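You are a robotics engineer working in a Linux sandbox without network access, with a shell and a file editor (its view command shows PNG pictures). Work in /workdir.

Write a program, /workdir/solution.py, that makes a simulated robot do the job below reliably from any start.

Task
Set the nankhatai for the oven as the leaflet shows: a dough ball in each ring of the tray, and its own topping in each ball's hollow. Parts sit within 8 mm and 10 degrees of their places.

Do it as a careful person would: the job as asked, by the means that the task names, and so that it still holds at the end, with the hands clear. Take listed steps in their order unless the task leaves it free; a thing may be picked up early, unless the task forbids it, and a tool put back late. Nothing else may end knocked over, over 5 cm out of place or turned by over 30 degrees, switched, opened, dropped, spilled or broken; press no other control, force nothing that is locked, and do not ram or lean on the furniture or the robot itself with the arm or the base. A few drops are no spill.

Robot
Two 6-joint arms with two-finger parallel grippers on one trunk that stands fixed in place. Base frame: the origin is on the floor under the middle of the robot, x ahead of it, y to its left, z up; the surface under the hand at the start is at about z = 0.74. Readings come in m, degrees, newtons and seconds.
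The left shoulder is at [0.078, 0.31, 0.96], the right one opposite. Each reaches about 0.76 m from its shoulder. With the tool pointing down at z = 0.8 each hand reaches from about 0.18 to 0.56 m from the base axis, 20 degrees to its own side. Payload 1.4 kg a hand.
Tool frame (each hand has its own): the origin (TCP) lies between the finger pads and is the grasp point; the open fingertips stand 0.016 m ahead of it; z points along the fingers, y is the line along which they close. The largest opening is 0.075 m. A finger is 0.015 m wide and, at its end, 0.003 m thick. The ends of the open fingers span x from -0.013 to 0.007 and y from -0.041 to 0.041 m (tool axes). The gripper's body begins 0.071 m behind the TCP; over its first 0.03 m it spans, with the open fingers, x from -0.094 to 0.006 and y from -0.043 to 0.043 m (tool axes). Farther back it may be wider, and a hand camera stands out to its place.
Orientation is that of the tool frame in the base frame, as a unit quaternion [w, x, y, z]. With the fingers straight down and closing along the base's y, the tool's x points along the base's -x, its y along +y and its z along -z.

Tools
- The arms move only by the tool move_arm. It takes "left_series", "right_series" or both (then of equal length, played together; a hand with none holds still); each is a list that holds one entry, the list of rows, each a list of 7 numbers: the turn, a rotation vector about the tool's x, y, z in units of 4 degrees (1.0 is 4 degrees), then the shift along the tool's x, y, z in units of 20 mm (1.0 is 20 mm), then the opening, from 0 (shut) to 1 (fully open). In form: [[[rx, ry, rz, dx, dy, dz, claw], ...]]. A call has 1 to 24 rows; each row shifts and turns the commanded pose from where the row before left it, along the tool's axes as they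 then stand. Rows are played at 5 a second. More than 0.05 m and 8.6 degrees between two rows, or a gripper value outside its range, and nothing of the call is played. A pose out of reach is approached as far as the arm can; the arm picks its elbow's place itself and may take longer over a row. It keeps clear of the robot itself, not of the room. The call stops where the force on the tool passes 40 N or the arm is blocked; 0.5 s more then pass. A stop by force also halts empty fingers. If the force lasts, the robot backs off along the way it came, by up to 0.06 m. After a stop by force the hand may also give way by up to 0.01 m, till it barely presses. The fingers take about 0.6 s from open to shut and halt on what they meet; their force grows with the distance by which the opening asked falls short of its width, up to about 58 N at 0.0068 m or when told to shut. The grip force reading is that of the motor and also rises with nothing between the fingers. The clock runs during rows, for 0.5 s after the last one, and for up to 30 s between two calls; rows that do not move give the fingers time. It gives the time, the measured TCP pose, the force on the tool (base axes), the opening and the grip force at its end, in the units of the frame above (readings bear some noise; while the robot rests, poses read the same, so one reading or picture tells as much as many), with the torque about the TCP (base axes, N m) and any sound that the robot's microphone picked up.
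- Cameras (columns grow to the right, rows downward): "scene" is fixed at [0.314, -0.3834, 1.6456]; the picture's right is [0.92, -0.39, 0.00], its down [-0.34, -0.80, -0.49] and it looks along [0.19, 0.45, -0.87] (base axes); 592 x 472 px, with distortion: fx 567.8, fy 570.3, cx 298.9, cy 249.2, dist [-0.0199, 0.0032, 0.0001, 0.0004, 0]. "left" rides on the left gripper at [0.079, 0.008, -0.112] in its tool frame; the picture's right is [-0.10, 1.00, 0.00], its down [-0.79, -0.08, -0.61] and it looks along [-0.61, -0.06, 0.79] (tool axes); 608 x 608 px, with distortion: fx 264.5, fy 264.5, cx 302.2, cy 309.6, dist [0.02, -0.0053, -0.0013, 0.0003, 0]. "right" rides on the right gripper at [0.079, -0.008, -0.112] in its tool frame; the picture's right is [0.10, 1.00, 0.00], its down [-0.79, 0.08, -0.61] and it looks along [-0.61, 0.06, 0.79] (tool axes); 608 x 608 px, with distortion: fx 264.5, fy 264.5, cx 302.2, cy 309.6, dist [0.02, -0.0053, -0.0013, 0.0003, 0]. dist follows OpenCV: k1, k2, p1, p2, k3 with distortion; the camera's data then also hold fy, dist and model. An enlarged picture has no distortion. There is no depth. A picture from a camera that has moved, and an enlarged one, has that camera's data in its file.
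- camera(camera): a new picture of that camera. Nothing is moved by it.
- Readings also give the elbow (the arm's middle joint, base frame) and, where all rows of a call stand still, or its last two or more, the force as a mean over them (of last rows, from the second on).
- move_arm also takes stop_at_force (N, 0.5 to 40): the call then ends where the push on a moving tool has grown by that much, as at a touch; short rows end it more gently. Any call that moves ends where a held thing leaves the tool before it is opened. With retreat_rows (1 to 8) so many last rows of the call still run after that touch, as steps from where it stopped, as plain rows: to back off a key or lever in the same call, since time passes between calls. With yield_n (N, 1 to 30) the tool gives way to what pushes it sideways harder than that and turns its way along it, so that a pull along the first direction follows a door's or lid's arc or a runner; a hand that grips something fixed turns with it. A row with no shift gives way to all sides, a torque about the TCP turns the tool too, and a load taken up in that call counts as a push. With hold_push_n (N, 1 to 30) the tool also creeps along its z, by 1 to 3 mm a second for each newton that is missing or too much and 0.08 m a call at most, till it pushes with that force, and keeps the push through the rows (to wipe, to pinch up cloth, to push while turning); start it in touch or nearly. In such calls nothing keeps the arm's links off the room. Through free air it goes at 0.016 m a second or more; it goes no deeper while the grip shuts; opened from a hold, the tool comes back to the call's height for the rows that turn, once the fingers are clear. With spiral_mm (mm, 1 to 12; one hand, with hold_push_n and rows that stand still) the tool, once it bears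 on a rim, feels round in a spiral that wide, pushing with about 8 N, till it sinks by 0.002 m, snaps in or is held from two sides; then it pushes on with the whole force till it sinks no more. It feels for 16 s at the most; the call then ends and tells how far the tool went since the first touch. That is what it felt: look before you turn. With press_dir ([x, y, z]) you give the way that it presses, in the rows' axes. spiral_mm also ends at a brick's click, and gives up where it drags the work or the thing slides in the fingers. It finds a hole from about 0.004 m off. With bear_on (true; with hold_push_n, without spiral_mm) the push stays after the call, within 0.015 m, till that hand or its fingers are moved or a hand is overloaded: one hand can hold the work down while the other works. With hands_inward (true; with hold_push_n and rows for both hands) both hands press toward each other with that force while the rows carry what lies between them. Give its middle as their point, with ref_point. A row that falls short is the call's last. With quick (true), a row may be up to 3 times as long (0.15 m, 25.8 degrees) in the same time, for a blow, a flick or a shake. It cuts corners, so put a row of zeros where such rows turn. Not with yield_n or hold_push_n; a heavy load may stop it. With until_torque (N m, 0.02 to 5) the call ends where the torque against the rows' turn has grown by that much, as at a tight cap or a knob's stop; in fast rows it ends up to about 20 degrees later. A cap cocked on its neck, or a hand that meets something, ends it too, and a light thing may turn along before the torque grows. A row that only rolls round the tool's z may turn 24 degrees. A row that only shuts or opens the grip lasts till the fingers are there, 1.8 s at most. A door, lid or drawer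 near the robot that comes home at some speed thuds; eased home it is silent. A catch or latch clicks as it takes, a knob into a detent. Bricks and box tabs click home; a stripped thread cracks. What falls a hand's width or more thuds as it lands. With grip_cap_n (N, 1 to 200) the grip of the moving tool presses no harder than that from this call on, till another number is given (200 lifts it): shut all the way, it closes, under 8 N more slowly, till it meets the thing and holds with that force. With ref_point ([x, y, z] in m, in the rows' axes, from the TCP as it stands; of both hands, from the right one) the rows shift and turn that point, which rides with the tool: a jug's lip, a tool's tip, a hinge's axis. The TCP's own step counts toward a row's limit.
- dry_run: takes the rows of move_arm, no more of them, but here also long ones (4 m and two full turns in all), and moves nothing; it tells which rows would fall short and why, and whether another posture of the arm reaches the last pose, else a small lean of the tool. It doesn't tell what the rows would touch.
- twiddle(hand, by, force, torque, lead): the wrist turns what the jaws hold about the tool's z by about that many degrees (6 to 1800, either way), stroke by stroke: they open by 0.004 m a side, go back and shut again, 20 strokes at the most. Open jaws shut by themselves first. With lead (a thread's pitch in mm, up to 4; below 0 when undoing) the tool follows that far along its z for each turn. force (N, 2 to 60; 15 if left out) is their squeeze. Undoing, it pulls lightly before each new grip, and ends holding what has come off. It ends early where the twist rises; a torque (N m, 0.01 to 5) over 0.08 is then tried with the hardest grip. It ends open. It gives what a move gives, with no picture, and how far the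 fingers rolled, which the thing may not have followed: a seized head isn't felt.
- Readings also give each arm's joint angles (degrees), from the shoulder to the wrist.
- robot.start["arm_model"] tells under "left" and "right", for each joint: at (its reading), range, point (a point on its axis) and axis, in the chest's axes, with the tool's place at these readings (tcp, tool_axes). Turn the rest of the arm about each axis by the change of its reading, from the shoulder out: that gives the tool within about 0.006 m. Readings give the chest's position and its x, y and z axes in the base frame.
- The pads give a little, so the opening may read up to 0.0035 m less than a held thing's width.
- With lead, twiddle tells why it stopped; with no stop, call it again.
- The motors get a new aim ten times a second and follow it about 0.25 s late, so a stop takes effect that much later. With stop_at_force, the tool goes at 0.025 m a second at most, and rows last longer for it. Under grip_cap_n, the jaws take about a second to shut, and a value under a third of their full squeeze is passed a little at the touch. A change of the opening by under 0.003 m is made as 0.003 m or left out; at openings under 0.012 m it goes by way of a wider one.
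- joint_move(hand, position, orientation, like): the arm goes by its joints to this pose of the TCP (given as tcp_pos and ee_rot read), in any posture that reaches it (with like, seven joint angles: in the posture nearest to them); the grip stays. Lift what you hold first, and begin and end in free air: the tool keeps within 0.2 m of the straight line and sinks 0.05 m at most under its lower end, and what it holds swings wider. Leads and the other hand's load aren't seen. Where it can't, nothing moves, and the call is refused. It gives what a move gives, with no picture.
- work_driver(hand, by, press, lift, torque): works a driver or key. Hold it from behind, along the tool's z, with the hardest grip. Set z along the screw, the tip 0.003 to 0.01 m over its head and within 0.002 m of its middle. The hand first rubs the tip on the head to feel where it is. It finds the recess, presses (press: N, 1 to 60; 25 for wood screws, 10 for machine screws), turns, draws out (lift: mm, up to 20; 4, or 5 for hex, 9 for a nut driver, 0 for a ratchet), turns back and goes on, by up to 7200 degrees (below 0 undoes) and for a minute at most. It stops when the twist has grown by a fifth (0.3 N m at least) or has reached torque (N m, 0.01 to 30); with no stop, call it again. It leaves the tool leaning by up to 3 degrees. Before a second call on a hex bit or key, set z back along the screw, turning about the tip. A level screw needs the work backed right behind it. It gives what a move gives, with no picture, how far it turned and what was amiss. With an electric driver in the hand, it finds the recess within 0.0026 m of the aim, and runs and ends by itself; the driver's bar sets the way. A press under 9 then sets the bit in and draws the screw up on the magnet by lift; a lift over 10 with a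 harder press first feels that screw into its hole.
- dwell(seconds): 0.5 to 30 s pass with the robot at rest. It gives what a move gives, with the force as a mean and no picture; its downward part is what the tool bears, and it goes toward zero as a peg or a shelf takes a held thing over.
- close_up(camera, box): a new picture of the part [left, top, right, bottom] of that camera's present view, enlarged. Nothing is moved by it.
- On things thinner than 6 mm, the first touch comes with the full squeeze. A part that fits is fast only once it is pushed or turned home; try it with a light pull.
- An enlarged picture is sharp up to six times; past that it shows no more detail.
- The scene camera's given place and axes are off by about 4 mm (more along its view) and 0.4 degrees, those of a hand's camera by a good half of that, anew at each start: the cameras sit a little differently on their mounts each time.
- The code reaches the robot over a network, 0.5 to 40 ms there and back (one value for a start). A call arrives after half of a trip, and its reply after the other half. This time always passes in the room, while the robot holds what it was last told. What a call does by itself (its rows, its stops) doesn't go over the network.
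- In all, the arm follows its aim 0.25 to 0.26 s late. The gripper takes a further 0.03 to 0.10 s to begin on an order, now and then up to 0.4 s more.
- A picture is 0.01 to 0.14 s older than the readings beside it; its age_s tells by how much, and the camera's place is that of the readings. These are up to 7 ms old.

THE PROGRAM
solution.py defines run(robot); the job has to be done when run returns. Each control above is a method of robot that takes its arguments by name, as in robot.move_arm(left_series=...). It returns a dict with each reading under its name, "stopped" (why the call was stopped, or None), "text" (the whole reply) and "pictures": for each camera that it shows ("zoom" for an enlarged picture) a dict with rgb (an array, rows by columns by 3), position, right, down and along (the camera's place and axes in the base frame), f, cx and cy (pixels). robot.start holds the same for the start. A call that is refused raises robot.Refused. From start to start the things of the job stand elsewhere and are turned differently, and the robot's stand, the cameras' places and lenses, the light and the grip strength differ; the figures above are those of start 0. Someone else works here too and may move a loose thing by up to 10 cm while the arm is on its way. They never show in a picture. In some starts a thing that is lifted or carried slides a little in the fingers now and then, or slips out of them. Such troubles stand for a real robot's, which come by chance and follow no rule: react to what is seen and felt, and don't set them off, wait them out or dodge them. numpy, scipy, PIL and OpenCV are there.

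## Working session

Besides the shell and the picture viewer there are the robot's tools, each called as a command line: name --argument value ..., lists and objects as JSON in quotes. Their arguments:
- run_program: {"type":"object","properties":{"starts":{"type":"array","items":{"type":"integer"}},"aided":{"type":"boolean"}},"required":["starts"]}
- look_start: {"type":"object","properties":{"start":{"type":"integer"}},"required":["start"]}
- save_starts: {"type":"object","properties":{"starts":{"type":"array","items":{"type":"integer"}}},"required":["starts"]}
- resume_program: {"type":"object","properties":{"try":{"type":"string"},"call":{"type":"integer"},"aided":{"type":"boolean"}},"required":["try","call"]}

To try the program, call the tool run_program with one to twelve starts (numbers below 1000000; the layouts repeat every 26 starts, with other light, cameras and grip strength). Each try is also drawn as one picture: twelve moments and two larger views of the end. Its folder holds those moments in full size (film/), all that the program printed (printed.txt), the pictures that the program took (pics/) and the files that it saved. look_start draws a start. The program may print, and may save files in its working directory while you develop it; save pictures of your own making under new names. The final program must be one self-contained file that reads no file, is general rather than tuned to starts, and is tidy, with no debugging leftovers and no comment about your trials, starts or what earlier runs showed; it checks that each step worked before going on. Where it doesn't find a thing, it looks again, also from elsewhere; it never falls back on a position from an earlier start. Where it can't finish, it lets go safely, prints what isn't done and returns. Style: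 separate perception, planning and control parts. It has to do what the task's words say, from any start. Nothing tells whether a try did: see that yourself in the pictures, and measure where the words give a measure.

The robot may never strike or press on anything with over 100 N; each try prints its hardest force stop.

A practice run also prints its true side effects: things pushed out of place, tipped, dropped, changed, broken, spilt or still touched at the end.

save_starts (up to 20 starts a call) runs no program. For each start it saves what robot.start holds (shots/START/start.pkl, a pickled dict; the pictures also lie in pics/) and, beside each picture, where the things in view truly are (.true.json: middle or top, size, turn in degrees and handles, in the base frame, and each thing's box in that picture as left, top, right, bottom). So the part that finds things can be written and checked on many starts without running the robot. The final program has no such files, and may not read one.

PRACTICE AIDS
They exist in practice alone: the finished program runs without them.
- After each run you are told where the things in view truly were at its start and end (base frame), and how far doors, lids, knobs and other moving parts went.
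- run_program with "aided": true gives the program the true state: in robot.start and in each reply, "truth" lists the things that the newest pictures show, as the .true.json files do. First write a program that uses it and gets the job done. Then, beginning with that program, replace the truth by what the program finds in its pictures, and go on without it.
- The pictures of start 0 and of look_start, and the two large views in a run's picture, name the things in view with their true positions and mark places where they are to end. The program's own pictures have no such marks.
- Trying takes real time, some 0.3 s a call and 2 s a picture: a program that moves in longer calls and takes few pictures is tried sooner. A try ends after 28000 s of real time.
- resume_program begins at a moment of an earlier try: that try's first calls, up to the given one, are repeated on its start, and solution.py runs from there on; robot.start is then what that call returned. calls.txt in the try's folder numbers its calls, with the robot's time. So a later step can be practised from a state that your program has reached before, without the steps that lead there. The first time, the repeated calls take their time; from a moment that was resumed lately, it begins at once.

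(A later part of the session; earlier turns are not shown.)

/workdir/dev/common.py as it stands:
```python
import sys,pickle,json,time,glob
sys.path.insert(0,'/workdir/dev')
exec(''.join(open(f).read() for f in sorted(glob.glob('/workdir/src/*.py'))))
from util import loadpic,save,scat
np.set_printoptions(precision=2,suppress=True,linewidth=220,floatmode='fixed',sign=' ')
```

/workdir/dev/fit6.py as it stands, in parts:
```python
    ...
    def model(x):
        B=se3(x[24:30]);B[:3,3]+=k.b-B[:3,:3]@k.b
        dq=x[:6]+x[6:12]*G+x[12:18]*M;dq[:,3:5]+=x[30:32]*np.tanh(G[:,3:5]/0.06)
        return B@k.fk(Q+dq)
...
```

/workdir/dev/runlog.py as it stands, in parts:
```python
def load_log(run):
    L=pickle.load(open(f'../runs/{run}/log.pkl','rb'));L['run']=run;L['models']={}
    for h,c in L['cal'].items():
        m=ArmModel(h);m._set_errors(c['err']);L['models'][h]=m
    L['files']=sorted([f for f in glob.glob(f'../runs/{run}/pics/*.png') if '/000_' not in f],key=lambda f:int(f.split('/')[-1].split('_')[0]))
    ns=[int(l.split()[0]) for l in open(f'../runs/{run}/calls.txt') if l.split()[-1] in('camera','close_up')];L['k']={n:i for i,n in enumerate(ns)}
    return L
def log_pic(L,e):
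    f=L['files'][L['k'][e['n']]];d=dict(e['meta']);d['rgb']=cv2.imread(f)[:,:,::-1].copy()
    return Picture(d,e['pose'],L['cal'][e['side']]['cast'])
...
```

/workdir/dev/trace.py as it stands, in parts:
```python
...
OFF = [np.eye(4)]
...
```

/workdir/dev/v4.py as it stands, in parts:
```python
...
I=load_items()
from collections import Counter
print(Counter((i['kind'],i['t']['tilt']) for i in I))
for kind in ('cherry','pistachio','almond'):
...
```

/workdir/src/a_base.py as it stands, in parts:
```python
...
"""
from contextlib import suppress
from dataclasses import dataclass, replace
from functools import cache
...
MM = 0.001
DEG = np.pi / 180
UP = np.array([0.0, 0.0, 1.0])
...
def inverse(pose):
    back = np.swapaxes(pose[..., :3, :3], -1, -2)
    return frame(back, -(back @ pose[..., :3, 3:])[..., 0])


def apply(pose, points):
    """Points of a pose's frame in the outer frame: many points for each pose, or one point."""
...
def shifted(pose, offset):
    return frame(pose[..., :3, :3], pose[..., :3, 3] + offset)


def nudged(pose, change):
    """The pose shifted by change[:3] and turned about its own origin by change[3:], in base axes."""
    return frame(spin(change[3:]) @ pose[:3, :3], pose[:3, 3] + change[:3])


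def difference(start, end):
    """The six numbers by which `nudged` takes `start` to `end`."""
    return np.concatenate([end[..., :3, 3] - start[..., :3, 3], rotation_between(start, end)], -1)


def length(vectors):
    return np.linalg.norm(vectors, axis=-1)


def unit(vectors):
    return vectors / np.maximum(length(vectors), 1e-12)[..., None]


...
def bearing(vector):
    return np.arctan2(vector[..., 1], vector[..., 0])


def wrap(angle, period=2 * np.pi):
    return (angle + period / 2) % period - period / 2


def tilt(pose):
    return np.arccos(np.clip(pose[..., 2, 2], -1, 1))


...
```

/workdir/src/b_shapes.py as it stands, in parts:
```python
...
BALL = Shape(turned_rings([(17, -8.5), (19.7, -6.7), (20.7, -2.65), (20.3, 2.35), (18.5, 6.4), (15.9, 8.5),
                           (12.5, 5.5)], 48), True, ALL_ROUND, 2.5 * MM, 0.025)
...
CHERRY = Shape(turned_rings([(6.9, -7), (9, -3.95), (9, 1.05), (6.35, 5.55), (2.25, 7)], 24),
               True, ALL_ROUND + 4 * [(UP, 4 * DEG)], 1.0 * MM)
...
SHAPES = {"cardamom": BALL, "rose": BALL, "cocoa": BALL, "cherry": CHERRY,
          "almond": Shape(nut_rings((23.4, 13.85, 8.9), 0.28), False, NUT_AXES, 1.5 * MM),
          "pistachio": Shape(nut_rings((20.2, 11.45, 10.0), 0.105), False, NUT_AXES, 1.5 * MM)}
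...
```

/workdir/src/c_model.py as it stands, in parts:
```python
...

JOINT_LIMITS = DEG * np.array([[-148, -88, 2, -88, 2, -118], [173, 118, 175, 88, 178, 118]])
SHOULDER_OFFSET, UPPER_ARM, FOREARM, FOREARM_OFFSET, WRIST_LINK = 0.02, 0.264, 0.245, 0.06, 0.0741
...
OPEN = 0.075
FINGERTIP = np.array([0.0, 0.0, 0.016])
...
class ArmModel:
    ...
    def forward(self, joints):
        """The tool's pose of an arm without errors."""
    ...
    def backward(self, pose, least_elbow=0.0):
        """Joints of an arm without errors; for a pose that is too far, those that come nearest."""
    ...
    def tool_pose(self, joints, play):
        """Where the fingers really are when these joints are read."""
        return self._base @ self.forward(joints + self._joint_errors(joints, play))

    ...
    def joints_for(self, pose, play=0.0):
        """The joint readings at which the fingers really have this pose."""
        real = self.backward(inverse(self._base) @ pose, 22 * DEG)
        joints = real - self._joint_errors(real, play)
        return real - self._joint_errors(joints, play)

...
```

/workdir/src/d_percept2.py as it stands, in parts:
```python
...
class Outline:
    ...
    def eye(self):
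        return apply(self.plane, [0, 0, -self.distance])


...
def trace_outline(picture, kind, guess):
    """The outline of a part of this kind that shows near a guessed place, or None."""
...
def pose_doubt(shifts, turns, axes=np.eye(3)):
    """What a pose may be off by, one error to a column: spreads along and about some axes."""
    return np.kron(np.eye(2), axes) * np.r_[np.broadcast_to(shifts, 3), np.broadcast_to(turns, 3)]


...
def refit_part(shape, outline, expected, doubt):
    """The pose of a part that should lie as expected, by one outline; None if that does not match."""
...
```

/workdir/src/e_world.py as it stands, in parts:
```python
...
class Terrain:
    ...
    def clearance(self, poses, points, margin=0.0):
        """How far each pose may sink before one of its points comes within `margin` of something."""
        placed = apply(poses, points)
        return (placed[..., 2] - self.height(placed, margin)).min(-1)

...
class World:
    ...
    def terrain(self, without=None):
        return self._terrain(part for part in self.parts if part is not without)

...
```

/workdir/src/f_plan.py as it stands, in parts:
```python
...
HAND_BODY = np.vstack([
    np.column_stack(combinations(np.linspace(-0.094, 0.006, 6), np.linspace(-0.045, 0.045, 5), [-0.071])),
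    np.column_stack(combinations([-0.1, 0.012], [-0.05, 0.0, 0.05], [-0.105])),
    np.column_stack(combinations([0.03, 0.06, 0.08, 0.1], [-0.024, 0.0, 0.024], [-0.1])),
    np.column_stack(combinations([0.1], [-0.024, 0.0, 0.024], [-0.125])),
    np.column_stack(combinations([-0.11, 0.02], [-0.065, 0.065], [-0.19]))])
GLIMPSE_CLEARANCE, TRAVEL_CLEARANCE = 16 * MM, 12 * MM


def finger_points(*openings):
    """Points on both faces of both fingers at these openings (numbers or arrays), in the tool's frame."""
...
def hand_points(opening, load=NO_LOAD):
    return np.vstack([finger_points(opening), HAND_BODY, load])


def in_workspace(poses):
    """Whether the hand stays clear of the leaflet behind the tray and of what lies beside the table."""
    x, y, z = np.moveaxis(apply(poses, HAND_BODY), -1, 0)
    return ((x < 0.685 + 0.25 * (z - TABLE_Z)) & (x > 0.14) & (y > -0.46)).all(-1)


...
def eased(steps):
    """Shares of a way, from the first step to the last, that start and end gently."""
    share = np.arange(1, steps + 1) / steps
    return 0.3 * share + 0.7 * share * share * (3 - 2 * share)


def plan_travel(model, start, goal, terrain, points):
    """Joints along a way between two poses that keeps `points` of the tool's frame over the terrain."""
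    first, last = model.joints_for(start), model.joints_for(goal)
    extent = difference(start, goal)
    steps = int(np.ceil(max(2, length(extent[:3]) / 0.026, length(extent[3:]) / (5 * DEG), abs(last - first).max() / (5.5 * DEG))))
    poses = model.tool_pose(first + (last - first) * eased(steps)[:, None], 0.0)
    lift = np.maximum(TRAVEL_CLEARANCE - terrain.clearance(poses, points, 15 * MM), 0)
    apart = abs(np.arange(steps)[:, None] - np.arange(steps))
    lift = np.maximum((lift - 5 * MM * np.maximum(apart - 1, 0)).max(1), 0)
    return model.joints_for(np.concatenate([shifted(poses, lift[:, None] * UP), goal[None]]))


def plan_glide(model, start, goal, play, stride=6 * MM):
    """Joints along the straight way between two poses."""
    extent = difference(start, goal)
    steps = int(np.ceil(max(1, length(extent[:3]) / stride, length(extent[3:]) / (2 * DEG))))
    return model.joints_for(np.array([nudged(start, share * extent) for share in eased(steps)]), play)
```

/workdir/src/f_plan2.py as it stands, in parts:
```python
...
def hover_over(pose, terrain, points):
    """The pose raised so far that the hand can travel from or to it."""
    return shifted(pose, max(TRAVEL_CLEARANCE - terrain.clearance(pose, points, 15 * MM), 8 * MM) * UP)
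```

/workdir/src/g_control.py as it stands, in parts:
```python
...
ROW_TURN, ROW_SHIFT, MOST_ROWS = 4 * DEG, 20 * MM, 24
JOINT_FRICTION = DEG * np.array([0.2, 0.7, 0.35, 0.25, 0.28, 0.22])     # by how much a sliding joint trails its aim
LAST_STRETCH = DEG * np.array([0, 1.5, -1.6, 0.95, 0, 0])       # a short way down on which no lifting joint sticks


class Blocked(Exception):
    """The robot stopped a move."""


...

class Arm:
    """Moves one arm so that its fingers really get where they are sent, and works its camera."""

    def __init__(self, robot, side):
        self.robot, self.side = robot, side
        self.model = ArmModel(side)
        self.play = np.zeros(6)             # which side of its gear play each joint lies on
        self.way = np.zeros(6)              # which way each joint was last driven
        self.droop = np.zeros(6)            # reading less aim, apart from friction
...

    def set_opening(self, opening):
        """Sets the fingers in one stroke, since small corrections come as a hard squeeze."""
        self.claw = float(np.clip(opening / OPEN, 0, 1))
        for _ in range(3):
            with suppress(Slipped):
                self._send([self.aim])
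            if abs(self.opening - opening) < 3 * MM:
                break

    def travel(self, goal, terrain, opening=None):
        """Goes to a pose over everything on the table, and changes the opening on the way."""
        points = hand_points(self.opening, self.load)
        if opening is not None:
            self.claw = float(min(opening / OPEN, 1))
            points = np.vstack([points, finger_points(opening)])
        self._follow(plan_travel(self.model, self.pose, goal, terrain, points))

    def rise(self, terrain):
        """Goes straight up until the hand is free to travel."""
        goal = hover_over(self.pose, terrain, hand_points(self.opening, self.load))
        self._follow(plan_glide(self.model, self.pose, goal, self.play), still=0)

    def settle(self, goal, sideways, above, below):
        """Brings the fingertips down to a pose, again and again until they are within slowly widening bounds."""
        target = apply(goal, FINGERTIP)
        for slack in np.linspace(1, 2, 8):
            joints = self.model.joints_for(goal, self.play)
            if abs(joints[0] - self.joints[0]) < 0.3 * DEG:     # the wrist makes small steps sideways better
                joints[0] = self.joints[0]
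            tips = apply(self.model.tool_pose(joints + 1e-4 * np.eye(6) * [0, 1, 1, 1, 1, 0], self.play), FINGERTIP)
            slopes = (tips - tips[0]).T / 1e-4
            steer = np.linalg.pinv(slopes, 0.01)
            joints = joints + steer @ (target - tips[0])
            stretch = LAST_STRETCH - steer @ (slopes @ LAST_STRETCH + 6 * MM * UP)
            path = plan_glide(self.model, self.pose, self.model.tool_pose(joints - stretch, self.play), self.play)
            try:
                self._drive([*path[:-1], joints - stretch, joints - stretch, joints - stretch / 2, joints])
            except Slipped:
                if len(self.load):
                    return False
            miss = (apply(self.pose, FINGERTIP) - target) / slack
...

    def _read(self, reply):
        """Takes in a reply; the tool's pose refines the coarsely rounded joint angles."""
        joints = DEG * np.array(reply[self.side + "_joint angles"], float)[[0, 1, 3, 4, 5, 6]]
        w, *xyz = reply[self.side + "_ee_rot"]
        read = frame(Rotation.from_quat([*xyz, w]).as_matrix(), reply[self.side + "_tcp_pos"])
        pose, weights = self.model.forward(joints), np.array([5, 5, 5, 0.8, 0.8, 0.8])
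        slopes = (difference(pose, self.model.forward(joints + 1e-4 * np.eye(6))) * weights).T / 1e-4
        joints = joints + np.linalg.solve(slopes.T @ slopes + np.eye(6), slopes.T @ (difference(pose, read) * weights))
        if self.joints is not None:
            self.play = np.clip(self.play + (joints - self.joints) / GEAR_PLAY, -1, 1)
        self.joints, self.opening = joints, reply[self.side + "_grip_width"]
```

```bash
cd /workdir/dev && cat > t_hold2.py <<'EOF'
exec(open('common.py').read());exec(open('runlog.py').read())
SET=[((0.3*MM,1.5*MM,0.3*MM),(2*DEG,1*DEG,2*DEG)),(0.2*MM,0.3*DEG),((4*MM,0.3*MM,4*MM),(1*DEG,20*DEG,1*DEG))]
res={}
for run in sys.argv[1:]:
    L=load_log(run);OFF=L['off'];hold=None;prev=False
    for e in L['outl']:
        if not e['held']: prev=False;continue
        first=not prev;prev=True;kind=e['kind'];sh=SHAPES[kind];tool=e['tool']
        if first:
            hold=inverse(tool)@e['fits'][0]['guess'] if e.get('fits') else None
        if hold is None: continue
        exp=tool@hold;o=trace_outline(log_pic(L,e),kind,exp[:3,3]);tag='none';pose=exp
        if o:
            tag='BAD'
            for k in ([0,2] if first else [1,2]):
                T=refit_part(sh,o,exp,pose_doubt(*SET[k],tool[:3,:3]))
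                if T is not None: tag=str(k);pose=T;break
        m=[t for t in e['truth'] if kind in t['name']]
        if not m: continue
        t=min(m,key=lambda t:length((OFF@exp)[:3,3]-t['centre']))
        err=lambda T:np.r_[tool[:3,:3].T@((OFF@T)[:3,3]-t['centre'])*1000,0 if sh.is_round else wrap(bearing((OFF@T)[:3,0])-t['yaw']*DEG)/DEG]
        if sh is not CHERRY: hold=inverse(tool)@pose
        res.setdefault(('ball' if sh is BALL else kind,first),[]).append(np.r_[err(exp),err(pose)])
        if sh is not BALL or tag not in '01' or length(err(pose)[:3])>2.5: print(run[4:],e['n'],kind[:4],'F' if first else ' ',tag,'exp',err(exp),'fit',err(pose),'t%d/%d'%(tilt(pose)/DEG,t['tilt']), '' if o is None else 'mid %.1f'%(1000*length(np.cross(unit(o.plane[:3,3]-o.eye),exp[:3,3]-o.eye))))
for k,v in res.items(): v=np.array(v);print(k,len(v),'med',np.median(v,0),'mad',np.median(abs(v-np.median(v,0)),0))
EOF
sed -i 's/precision=2/precision=1/' common.py; time python t_hold2.py 021_start6 021_start18 021_start1 021_start2 | sed 's/  */ /g' | cut -c1-130 > /tmp/o.txt; wc -l /tmp/o.txt; grep -v "^(" /tmp/o.txt | awk 'NR<=75'; grep "^(" /tmp/o.txt
```

```text
150 /tmp/o.txt
start6 286 coco F 0 exp [ 110.0 65.6 7.8 0.0] fit [ 110.0 65.5 7.8 0.0] t0/0 mid 1.3
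start6 290 coco 1 exp [-128.4 15.4 -120.4 0.0] fit [-128.4 15.4 -120.4 0.0] t11/0 mid 1.2
start6 293 coco 1 exp [-65.3 53.7 -23.8 0.0] fit [-64.8 53.7 -23.5 0.0] t0/0 mid 1.6
start6 358 almo F 0 exp [ 1.3 0.9 0.9 -1.0] fit [ 0.4 0.7 0.3 -0.2] t4/6 mid 0.8
start6 362 almo 1 exp [ 0.4 0.2 0.5 5.8] fit [ 0.4 0.1 0.6 5.7] t52/53 mid 1.1
start6 366 almo 1 exp [ 0.1 1.0 -1.1 3.4] fit [ 0.1 1.0 -1.1 3.4] t1/2 mid 0.7
start6 394 almo F 0 exp [-0.8 0.8 0.4 -1.1] fit [ 0.2 0.8 1.0 0.8] t0/3 mid 1.0
start6 398 almo 1 exp [-0.3 -0.3 0.9 0.2] fit [-0.1 -0.3 1.0 0.1] t7/6 mid 0.2
start6 401 almo 1 exp [-0.3 -0.6 0.9 0.1] fit [-0.3 -0.6 0.8 0.1] t0/4 mid 0.3
start6 417 almo F 0 exp [-0.4 1.3 0.3 -0.0] fit [-0.6 1.2 0.2 1.4] t1/1 mid 0.5
start6 421 almo 1 exp [ 0.4 -0.3 -0.7 1.0] fit [ 0.3 -0.3 -0.7 0.9] t27/28 mid 0.5
start6 425 almo 1 exp [ 0.5 0.3 0.0 1.5] fit [ 0.5 0.3 0.0 1.4] t1/1 mid 1.9
start6 447 almo F 0 exp [-0.1 -0.2 1.2 -0.1] fit [-0.5 0.1 1.0 -0.2] t0/2 mid 1.0
start6 451 almo 1 exp [-0.1 0.2 1.6 -0.7] fit [-0.1 0.1 1.6 -0.7] t28/28 mid 1.5
start6 455 almo 1 exp [-0.7 0.6 1.1 0.1] fit [-0.7 0.6 1.1 0.1] t0/2 mid 1.9
start6 473 almo F 0 exp [ 0.6 1.9 0.1 -0.3] fit [ 0.7 1.8 0.0 0.9] t1/1 mid 0.7
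start6 477 almo 1 exp [ 0.2 -0.4 0.7 0.6] fit [ 0.1 -0.4 0.6 0.6] t55/57 mid 1.7
start6 481 almo 1 exp [ 0.1 0.1 0.5 0.9] fit [ 0.1 0.0 0.5 0.9] t1/2 mid 0.6
start6 502 cher F BAD exp [ 0.9 1.2 -0.7 0.0] fit [ 0.9 1.2 -0.7 0.0] t0/0 mid 2.4
start6 506 cher 1 exp [-0.1 0.2 -0.9 0.0] fit [ 0.1 0.2 -0.8 0.0] t56/56 mid 2.6
start6 510 cher BAD exp [-0.7 0.2 -0.7 0.0] fit [-0.7 0.2 -0.7 0.0] t11/12 mid 2.8
start6 533 cher F BAD exp [ 0.4 1.2 -0.6 0.0] fit [ 0.4 1.2 -0.6 0.0] t0/0 mid 2.7
start6 538 cher 1 exp [-0.4 0.2 -0.3 0.0] fit [ 0.7 0.2 0.3 0.0] t47/47 mid 2.7
start6 541 cher BAD exp [ 0.5 0.1 -0.8 0.0] fit [ 0.5 0.1 -0.8 0.0] t4/5 mid 2.6
start6 563 cher F 0 exp [-0.6 1.0 -0.3 0.0] fit [-0.3 0.8 -0.1 0.0] t0/0 mid 1.1
start6 567 cher 1 exp [-0.1 0.3 0.2 0.0] fit [ 0.1 0.2 0.3 0.0] t17/18 mid 1.2
start6 570 cher 1 exp [ 0.1 0.7 -1.3 0.0] fit [ 0.8 0.7 -0.9 0.0] t0/1 mid 1.8
start6 607 cher 1 exp [-2.7 0.4 6.6 0.0] fit [-3.7 0.3 5.9 0.0] t20/21 mid 0.7
start6 611 cher 1 exp [-2.5 -0.3 5.8 0.0] fit [-3.4 -0.5 5.2 0.0] t12/13 mid 0.8
start6 616 cher 1 exp [-2.1 0.4 6.3 0.0] fit [-3.2 0.5 5.6 0.0] t19/19 mid 0.7
start6 620 cher 1 exp [-2.2 -0.3 6.4 0.0] fit [-3.1 -0.6 5.8 0.0] t14/15 mid 0.8
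start6 625 cher 1 exp [-1.8 0.7 6.7 0.0] fit [-2.6 0.3 6.1 0.0] t16/17 mid 0.6
start6 629 cher 1 exp [-1.8 -0.3 6.5 0.0] fit [-2.7 -0.7 5.9 0.0] t19/19 mid 0.7
start6 634 cher 1 exp [-1.3 1.2 6.1 0.0] fit [-2.5 1.4 5.3 0.0] t19/20 mid 0.7
start6 638 cher 1 exp [-2.1 0.1 6.8 0.0] fit [-3.0 -0.2 6.2 0.0] t31/31 mid 1.4
start18 284 coco F 0 exp [-97.7 -73.9 -11.1 0.0] fit [-97.6 -73.7 -10.9 0.0] t0/0 mid 1.6
start18 288 coco 1 exp [ 26.2 -19.3 -97.2 0.0] fit [ 26.2 -19.4 -97.2 0.0] t6/0 mid 2.4
start18 292 coco 1 exp [-47.1 72.2 -17.6 0.0] fit [-47.1 72.2 -17.6 0.0] t0/0 mid 1.0
start18 352 almo F 0 exp [-0.0 0.7 0.8 -0.2] fit [ 0.4 0.7 1.1 -0.1] t0/1 mid 1.6
start18 356 almo 1 exp [-1.1 0.3 0.5 0.4] fit [-1.2 0.3 0.5 0.2] t64/65 mid 1.0
start18 359 almo 1 exp [-0.2 1.0 1.2 0.1] fit [-0.2 1.1 1.3 0.1] t2/3 mid 1.1
start18 383 almo F 0 exp [ 0.5 0.1 0.5 0.5] fit [ 0.0 0.3 0.2 -0.9] t0/1 mid 0.2
start18 387 almo 1 exp [-0.9 1.1 0.0 -0.3] fit [-0.8 1.2 0.1 -0.3] t68/69 mid 3.2
start18 390 almo 1 exp [-0.0 0.1 0.5 -1.6] fit [-0.1 0.1 0.5 -1.6] t0/1 mid 0.0
start18 410 almo F 0 exp [ 0.7 -0.3 -0.2 -3.4] fit [ 0.2 -0.5 -0.4 -4.0] t0/0 mid 0.3
start18 414 almo none exp [ -47.9 -83.4 -146.5 -88.5] fit [ -47.9 -83.4 -146.5 -88.5] t46/0 
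start18 417 almo none exp [ -6.9 -95.4 -55.5 -78.0] fit [ -6.9 -95.4 -55.5 -78.0] t48/0 
start18 430 almo F 0 exp [ 1.2 0.3 0.6 -0.5] fit [-0.0 0.4 -0.0 -2.0] t1/0 mid 0.8
start18 434 almo none exp [ 93.7 66.0 -68.4 -8.0] fit [ 93.7 66.0 -68.4 -8.0] t69/0 
start18 437 almo none exp [ 10.1 -120.4 -97.1 -90.7] fit [ 10.1 -120.4 -97.1 -90.7] t54/0 
start18 459 almo F 0 exp [ 0.1 -0.5 0.8 -0.2] fit [ 1.0 -0.3 1.4 -0.5] t0/1 mid 1.3
start18 463 almo 1 exp [-0.1 -0.6 -0.6 0.4] fit [-0.1 -0.6 -0.7 0.4] t26/26 mid 0.4
start18 466 almo 1 exp [ 0.3 -0.4 -0.1 -0.2] fit [ 0.4 -0.4 -0.2 -0.2] t0/0 mid 0.5
start18 484 almo F 0 exp [ 1.0 -0.2 -0.9 -0.6] fit [ 1.3 -0.1 -0.6 0.6] t1/1 mid 1.3
start18 490 almo 1 exp [ 0.5 -0.1 -0.8 -0.1] fit [ 0.4 -0.1 -0.8 -0.2] t65/66 mid 0.8
start18 493 almo 1 exp [ 0.9 -0.4 -1.1 0.8] fit [ 0.9 -0.3 -1.1 0.8] t0/1 mid 0.1
start18 511 almo F 0 exp [ 1.5 1.1 -1.6 -30.1] fit [ 1.3 -0.6 -1.7 -29.3] t5/0 mid 1.8
start18 516 almo none exp [-25.8 61.5 -62.3 89.3] fit [-25.8 61.5 -62.3 89.3] t55/0 
start18 519 almo BAD exp [ -34.4 67.7 -129.7 84.9] fit [ -34.4 67.7 -129.7 84.9] t43/0 mid 8.2
start18 537 almo F 0 exp [ 4.7 -1.1 -3.5 10.9] fit [ 3.1 -1.1 -4.3 9.2] t2/0 mid 1.1
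start18 541 almo BAD exp [-37.4 104.3 -50.0 78.2] fit [-37.4 104.3 -50.0 78.2] t47/0 mid 14.8
start18 544 almo none exp [ 174.3 103.4 -149.0 24.9] fit [ 174.3 103.4 -149.0 24.9] t2/0 
start18 563 almo F 0 exp [ 2.0 -0.2 -0.7 -1.0] fit [ 1.0 -0.4 -1.2 -1.5] t1/2 mid 0.4
start18 568 almo none exp [ -64.9 -97.4 -130.1 -113.6] fit [ -64.9 -97.4 -130.1 -113.6] t52/0 
start18 571 almo BAD exp [ 10.6 -102.3 -80.6 -109.7] fit [ 10.6 -102.3 -80.6 -109.7] t59/0 mid 5.9
start18 590 almo F 0 exp [ 1.6 -0.1 -1.2 0.7] fit [ 2.3 -0.4 -0.7 0.0] t0/0 mid 1.7
start18 594 almo none exp [-35.2 -29.4 -76.6 -6.1] fit [-35.2 -29.4 -76.6 -6.1] t13/0 
start18 597 almo BAD exp [ -44.2 38.3 -102.7 39.4] fit [ -44.2 38.3 -102.7 39.4] t17/0 mid 3.3
start18 615 almo F 0 exp [ 2.0 0.3 -1.2 -0.3] fit [ 2.0 0.4 -1.1 -1.3] t0/0 mid 0.9
start18 619 almo BAD exp [ -48.9 17.8 -108.8 39.8] fit [ -48.9 17.8 -108.8 39.8] t19/0 mid 8.0
start18 622 almo none exp [ 187.2 -21.8 -168.8 2.8] fit [ 187.2 -21.8 -168.8 2.8] t2/0 
start18 641 almo F 0 exp [ 2.9 -0.0 -1.6 -10.2] fit [ 1.6 -1.2 -2.2 -10.5] t1/0 mid 1.2
start18 645 almo none exp [-23.4 78.8 -69.6 82.1] fit [-23.4 78.8 -69.6 82.1] t45/0 
start18 648 almo BAD exp [ -48.7 56.7 -121.4 82.2] fit [ -48.7 56.7 -121.4 82.2] t53/0 mid 13.1
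start18 668 almo F 0 exp [ 1.1 -0.5 -1.5 3.4] fit [ 0.9 -0.4 -1.5 2.0] t0/0 mid 0.6
('ball', True) 41 med [-0.2 -0.1 0.1 0.0 -0.5 -0.0 0.2 0.0] mad [ 1.0 1.1 0.7 0.0 0.8 1.1 0.8 0.0]
('ball', False) 82 med [-0.4 0.1 -0.0 0.0 -0.4 0.1 -0.0 0.0] mad [ 0.6 0.7 0.5 0.0 0.5 0.7 0.5 0.0]
('almond', True) 29 med [ 1.1 0.1 -0.7 -0.2 0.9 0.2 -0.6 -0.2] mad [ 0.8 0.3 0.8 0.9 0.7 0.6 0.9 1.0]
('almond', False) 59 med [ 0.0 0.3 -1.1 0.2 0.0 0.3 -1.1 0.1] mad [ 1.8 0.9 2.7 2.7 1.8 0.9 2.7 2.6]
('cherry', True) 3 med [ 0.4 1.2 -0.6 0.0 0.4 1.2 -0.6 0.0] mad [ 0.5 0.0 0.1 0.0 0.5 0.0 0.1 0.0]
('cherry', False) 14 med [-1.6 0.2 5.9 0.0 -2.6 0.2 5.2 0.0] mad [ 0.9 0.2 0.8 0.0 1.0 0.2 0.9 0.0]
real	0m27.049s
user	0m24.428s
sys	0m2.406s
```

```bash
cd /workdir && cat > /tmp/ed.py <<'EOF'
def sub(path, old, new, count=1):
    s = open(path).read()
    assert s.count(old) >= 1, (path, old[:60])
    open(path, 'w').write(s.replace(old, new) if count == 0 else s.replace(old, new, count))
def between(path, first, last, new):
    s = open(path).read()
    i = s.index(first); j = len(s) if last is None else s.index(last, i)
    open(path, 'w').write(s[:i] + new + s[j:])
EOF
python - <<'EOF'
exec(open('/tmp/ed.py').read())
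p = 'src/g_control.py'
between(p, 'class Blocked(', 'class Arm:', '''SLIP = "left the tool"      # in the reason for a stop when a held thing seems to slip; on soft things it may be untrue


''')
sub(p, "lifting joint sticks\n\n\nSLIP", "lifting joint sticks\nSLIP")
between(p, '    def set_opening(', '    def _read(', '''    def set_opening(self, opening):
        """Sets the fingers in one stroke, since small corrections come as a hard squeeze."""
        self.claw = float(np.clip(opening / OPEN, 0, 1))
        for _ in range(3):
            self._send([self.aim])
            if abs(self.opening - opening) < 3 * MM:
                break

    def travel(self, goal, terrain, opening=None):
        """Goes to a pose over everything on the table, and changes the opening on the way. Whether it got there."""
        points = hand_points(self.opening, self.load)
        if opening is not None:
            self.claw = float(min(opening / OPEN, 1))
            points = np.vstack([points, finger_points(opening)])
        return self._follow(lambda detour: plan_travel(self.model, self.pose, goal, terrain, points, detour))

    def rise(self, terrain):
        """Goes straight up until the hand is free to travel."""
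        goal = hover_over(self.pose, terrain, hand_points(self.opening, self.load))
        return self._follow(lambda _: plan_glide(self.model, self.pose, goal, self.play), still=0)

    def settle(self, goal, sideways, above, below):
        """Brings the fingertips down to a pose, again and again until they are within slowly widening bounds."""
        target = apply(goal, FINGERTIP)
        for slack in np.linspace(1, 2, 8):
            joints = self.model.joints_for(goal, self.play)
            if abs(joints[0] - self.joints[0]) < 0.3 * DEG:     # the wrist makes small steps sideways better
                joints[0] = self.joints[0]
            tips = apply(self.model.tool_pose(joints + 1e-4 * np.eye(6) * [0, 1, 1, 1, 1, 0], self.play), FINGERTIP)
            slopes = (tips - tips[0]).T / 1e-4
            steer = np.linalg.pinv(slopes, 0.01)
            joints = joints + steer @ (target - tips[0])
            stretch = LAST_STRETCH - steer @ (slopes @ LAST_STRETCH + 6 * MM * UP)
            path = plan_glide(self.model, self.pose, self.model.tool_pose(joints - stretch, self.play), self.play)
            stop = self._drive([*path[:-1], joints - stretch, joints - stretch, joints - stretch / 2, joints])
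            if stop and (len(self.load) or SLIP not in stop):
                return False
            miss = (apply(self.pose, FINGERTIP) - target) / slack
            if length(miss[:2]) < sideways and -below < miss[2] < above:
                return True
        return False

    def _follow(self, plan, still=2):
        """Drives along a planned way in free air; plans again after a slip, and once with a detour after another stop."""
        detour = False
        for _ in range(12):
            stop = self._drive(plan(detour), still)
            if not stop:
                return True
            if SLIP not in stop:
                print(f"the {self.side} arm was stopped: {stop}")
                if detour:
                    break
                detour = True
        return False

    def _drive(self, path, still=2):
        """Drives the joint readings along a path, aiming ahead of each by its friction. Gives the reason for a stop."""
        before, aim, aims = self.joints, self.aim, []
        driven = np.zeros(6, bool)
        for joints in path:
            moving = abs(joints - before) > 0.06 * DEG
            self.way = np.where(moving, np.sign(joints - before), self.way)
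            aim = np.where(moving, joints - self.droop + JOINT_FRICTION * self.way, aim)
            before, driven = np.where(moving, joints, before), driven | moving
            aims.append(aim)
        stop = self._send(aims + [aim] * still)
        if still and not stop:
            self.droop = self.droop + 0.35 * driven * (self.joints - before)
        return stop

    def _send(self, aims):
        """Plays the rows that take the commanded pose through those of these joint aims. Gives the reason for a stop."""
        rows, poses = [], [self.model.forward(self.aim)]
        for goal in self.model.forward(np.array(aims)):
            extent = difference(poses[-1], goal)
            parts = int(max(length(extent[:3]) / 0.045, length(extent[3:]) / (8 * DEG))) + 1
            for _ in range(parts):
                shift, twist = (extent / parts).reshape(2, 3) @ poses[-1][:3, :3]
                rows.append([*map(float, twist / ROW_TURN), *map(float, shift / ROW_SHIFT), self.claw])
                poses.append(nudged(poses[-1], extent / parts))
        for first in range(0, len(rows), MOST_ROWS):
            series = rows[first:first + MOST_ROWS]
            reply = self.robot.move_arm(**{self.side + "_series": [series]})
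            self._read(reply)
            if reply["stopped"]:
                self.aim = self.joints
                return reply["stopped"]
            if abs(self.model.backward(poses[first + len(series)]) + self.droop - self.joints).max() > 4 * DEG:
                self.aim = self.joints - self.droop + JOINT_FRICTION * self.way
                return "it fell short of its aim"
        self.aim = aims[-1]
        return None

''')
sub(p, '''        self.joints, self.opening = joints, reply[self.side + "_grip_width"]''', '''        self.joints, self.opening, self.grip_force = joints, reply[self.side + "_grip_width"], reply[self.side + "_grip_force"]''')
sub('src/a_base.py', "from contextlib import suppress\n", "from collections import Counter\n")

p = 'src/f_plan.py'
sub(p, "GLIMPSE_CLEARANCE, TRAVEL_CLEARANCE = 16 * MM, 12 * MM\n", "GLIMPSE_CLEARANCE, TRAVEL_CLEARANCE = 16 * MM, 12 * MM\nLEAST_X = 0.18      # of the hand; nearer than that the wrist comes close to the trunk\n")
sub(p, '''    """Whether the hand stays clear of the leaflet behind the tray and of what lies beside the table."""''', '''    """Whether the hand stays clear of the trunk, of the leaflet behind the tray and of what lies beside the table."""''')
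sub(p, "(x > 0.14)", "(x > LEAST_X)")
between(p, 'def plan_travel(', 'def plan_glide(', '''def plan_travel(model, start, goal, terrain, points, detour):
    """Joints along a way between two poses that keeps `points` of the tool's frame off the terrain and the trunk."""
    first, last = model.joints_for(start), model.joints_for(goal)
    extent = difference(start, goal)
    steps = int(np.ceil(max(2, length(extent[:3]) / 0.026, length(extent[3:]) / (5 * DEG), abs(last - first).max() / (5.5 * DEG))))
    poses = model.tool_pose(first + (last - first) * eased(steps)[:, None], 0.0)
    nearest = apply(poses, HAND_BODY)[..., 0].min(1)
    needs = np.zeros((steps, 3))
    needs[:, 0] = min(LEAST_X, nearest[0], nearest[-1]) - nearest + 0.03 * detour
    needs[:, 2] = TRAVEL_CLEARANCE - terrain.clearance(poses, points, 15 * MM) + 0.03 * detour
    apart = abs(np.arange(steps)[:, None] - np.arange(steps))
    offsets = np.maximum((needs - 5 * MM * np.maximum(apart - 1, 0)[..., None]).max(1), 0)
    return model.joints_for(np.concatenate([shifted(poses, offsets), goal[None]]))


''')
p = 'src/c_model.py'
sub(p, "[173, 118, 175, 88, 178, 118]", "[173, 118, 150, 88, 178, 118]")
EOF
grep -n "near the robot\|STOPPED" runs/021_*/trace.txt | grep -v "left the tool" | cut -c1-200; cat dev/t_plan.py
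```

```text
runs/021_start1/trace.txt:124:[354 696s] STOPPED stopped in row 4 (right hand): the arm was blocked (arm near the robot's body); the comman
runs/021_start18/trace.txt:303:[718 1391s] STOPPED stopped in row 9 (right hand): the force on the tool passed its limit at 46 N (the reading
runs/021_start6/trace.txt:205:[640 1225s] STOPPED stopped in row 11 (left hand): the force on the tool passed its limit at 40 N (the reading
runs/021_start6/trace.txt:206:[641 1227s] STOPPED stopped in row 6 (left hand): the arm was blocked (arm near the robot's body); the command
exec(open('common.py').read());exec(open('data.py').read())
for k in ('cherry','almond','pistachio','rose'):
    sh=SHAPES[k];ups,t=resting_tilts(sh);a=np.arccos(ups[:,2])/DEG
    side=abs(ups[:,0])<0.1 if not sh.is_round else a>-1
    print(k,sh.centre_of_mass*1000,len(sh.dots),[(b,int(t[side&(abs(a-b)<4)].mean()/DEG)) for b in range(10,180,8)])
rng=np.random.default_rng(0);models=[ArmModel('left'),ArmModel('right')]
for m in models: m._set_errors(np.zeros(36))
def desc(T):
    return 'yaw %4.0f pitch %3.0f roll %3.0f'%(bearing(T[:3,1])/DEG-90,np.arctan2(-T[2,0],-T[2,2])/DEG,np.arcsin(T[2,1])/DEG)
for s in sys.argv[1:]:
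    L=pickle.load(open(f'../runs/013_start{s}/log.pkl','rb'));s=int(s);tray=shifted(L['tray'],(LINER_Z-L['tray'][2,3])*UP)
    V=[TableView(pic2(dict(s=s),o),L['cal'][o['h']]['mount'],OPEN) for o in L['over']]
    W=World();W.arrange(tray,*map_table(V,tray));W.observe(*V);W.parts=[p for p in W.parts if p.score>0.75 and p.centre[0]<0.67]
    I=load_items(f'../runs/013_start{s}/log.pkl')
    for p in list(W.parts):
        m=[i for i in I if length(p.centre-i['t']['centre'])<0.012 and i['kind']==p.kind]
        if m:
            O=[trace_outline(pic2(m[0],v),p.kind,p.centre) for v in m[0]['views']];O=[o for o in O if o];W.record(p,fit_part(p.shape,O,p.pose).pose,O[-1].eye)
        else: p.pose=frame(turn(2,rng.uniform(0,7)),[*p.centre[:2],W.ground.height(p.centre)+p.shape.height/2]);p.exact=True
    for kind in ROWS:
        for n in range(12):
            places=W.open_places(kind);loose=[p for p in W.parts if p.kind==kind and W.ring_of(p) is None]
            if not places: break
            if not loose:
                r,pl=list(places.items())[0];W.parts.append(Part(kind,pl,exact=True));continue
            p=min(loose,key=lambda p:(p.failures,p.centre[0]));t0=time.time();mv=plan_move(models,W,p,places,rng)
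            if mv is None: print(s,kind,p.centre,'NONE');p.failures+=1;W.parts.remove(p);continue
            T=p.pose@mv.grasp.holds
            print(s,'%-9s'%kind,p.centre[:2],'t%3.0f'%(tilt(p.pose)/DEG),mv.side[0],'w%.0f gap%.1f'%(mv.grasp.widths*1000,(mv.grasp.openings-mv.grasp.widths)*500),desc(T),'r%.2f'%mv.grasp.risks,'->',mv.ring,mv.setting[:2,3],'t%3.0f'%(tilt(mv.setting)/DEG),desc(mv.release),'drop %.1f'%(1000*(mv.release-mv.setting@mv.grasp.holds)[2,3]),'risk %.2f'%mv.risk,'%.1fs'%(time.time()-t0))
            P=mv.setting;ups,t=resting_tilts(p.shape);rest=t[np.argmax(ups@P[2,:3])]
            if rest<20*DEG: P=frame(turn(2,bearing(P[:3,0])),P[:3,3])
            p.pose=shifted(P,-W.support(p.shape).clearance(P,p.shape.dots)*UP)
```

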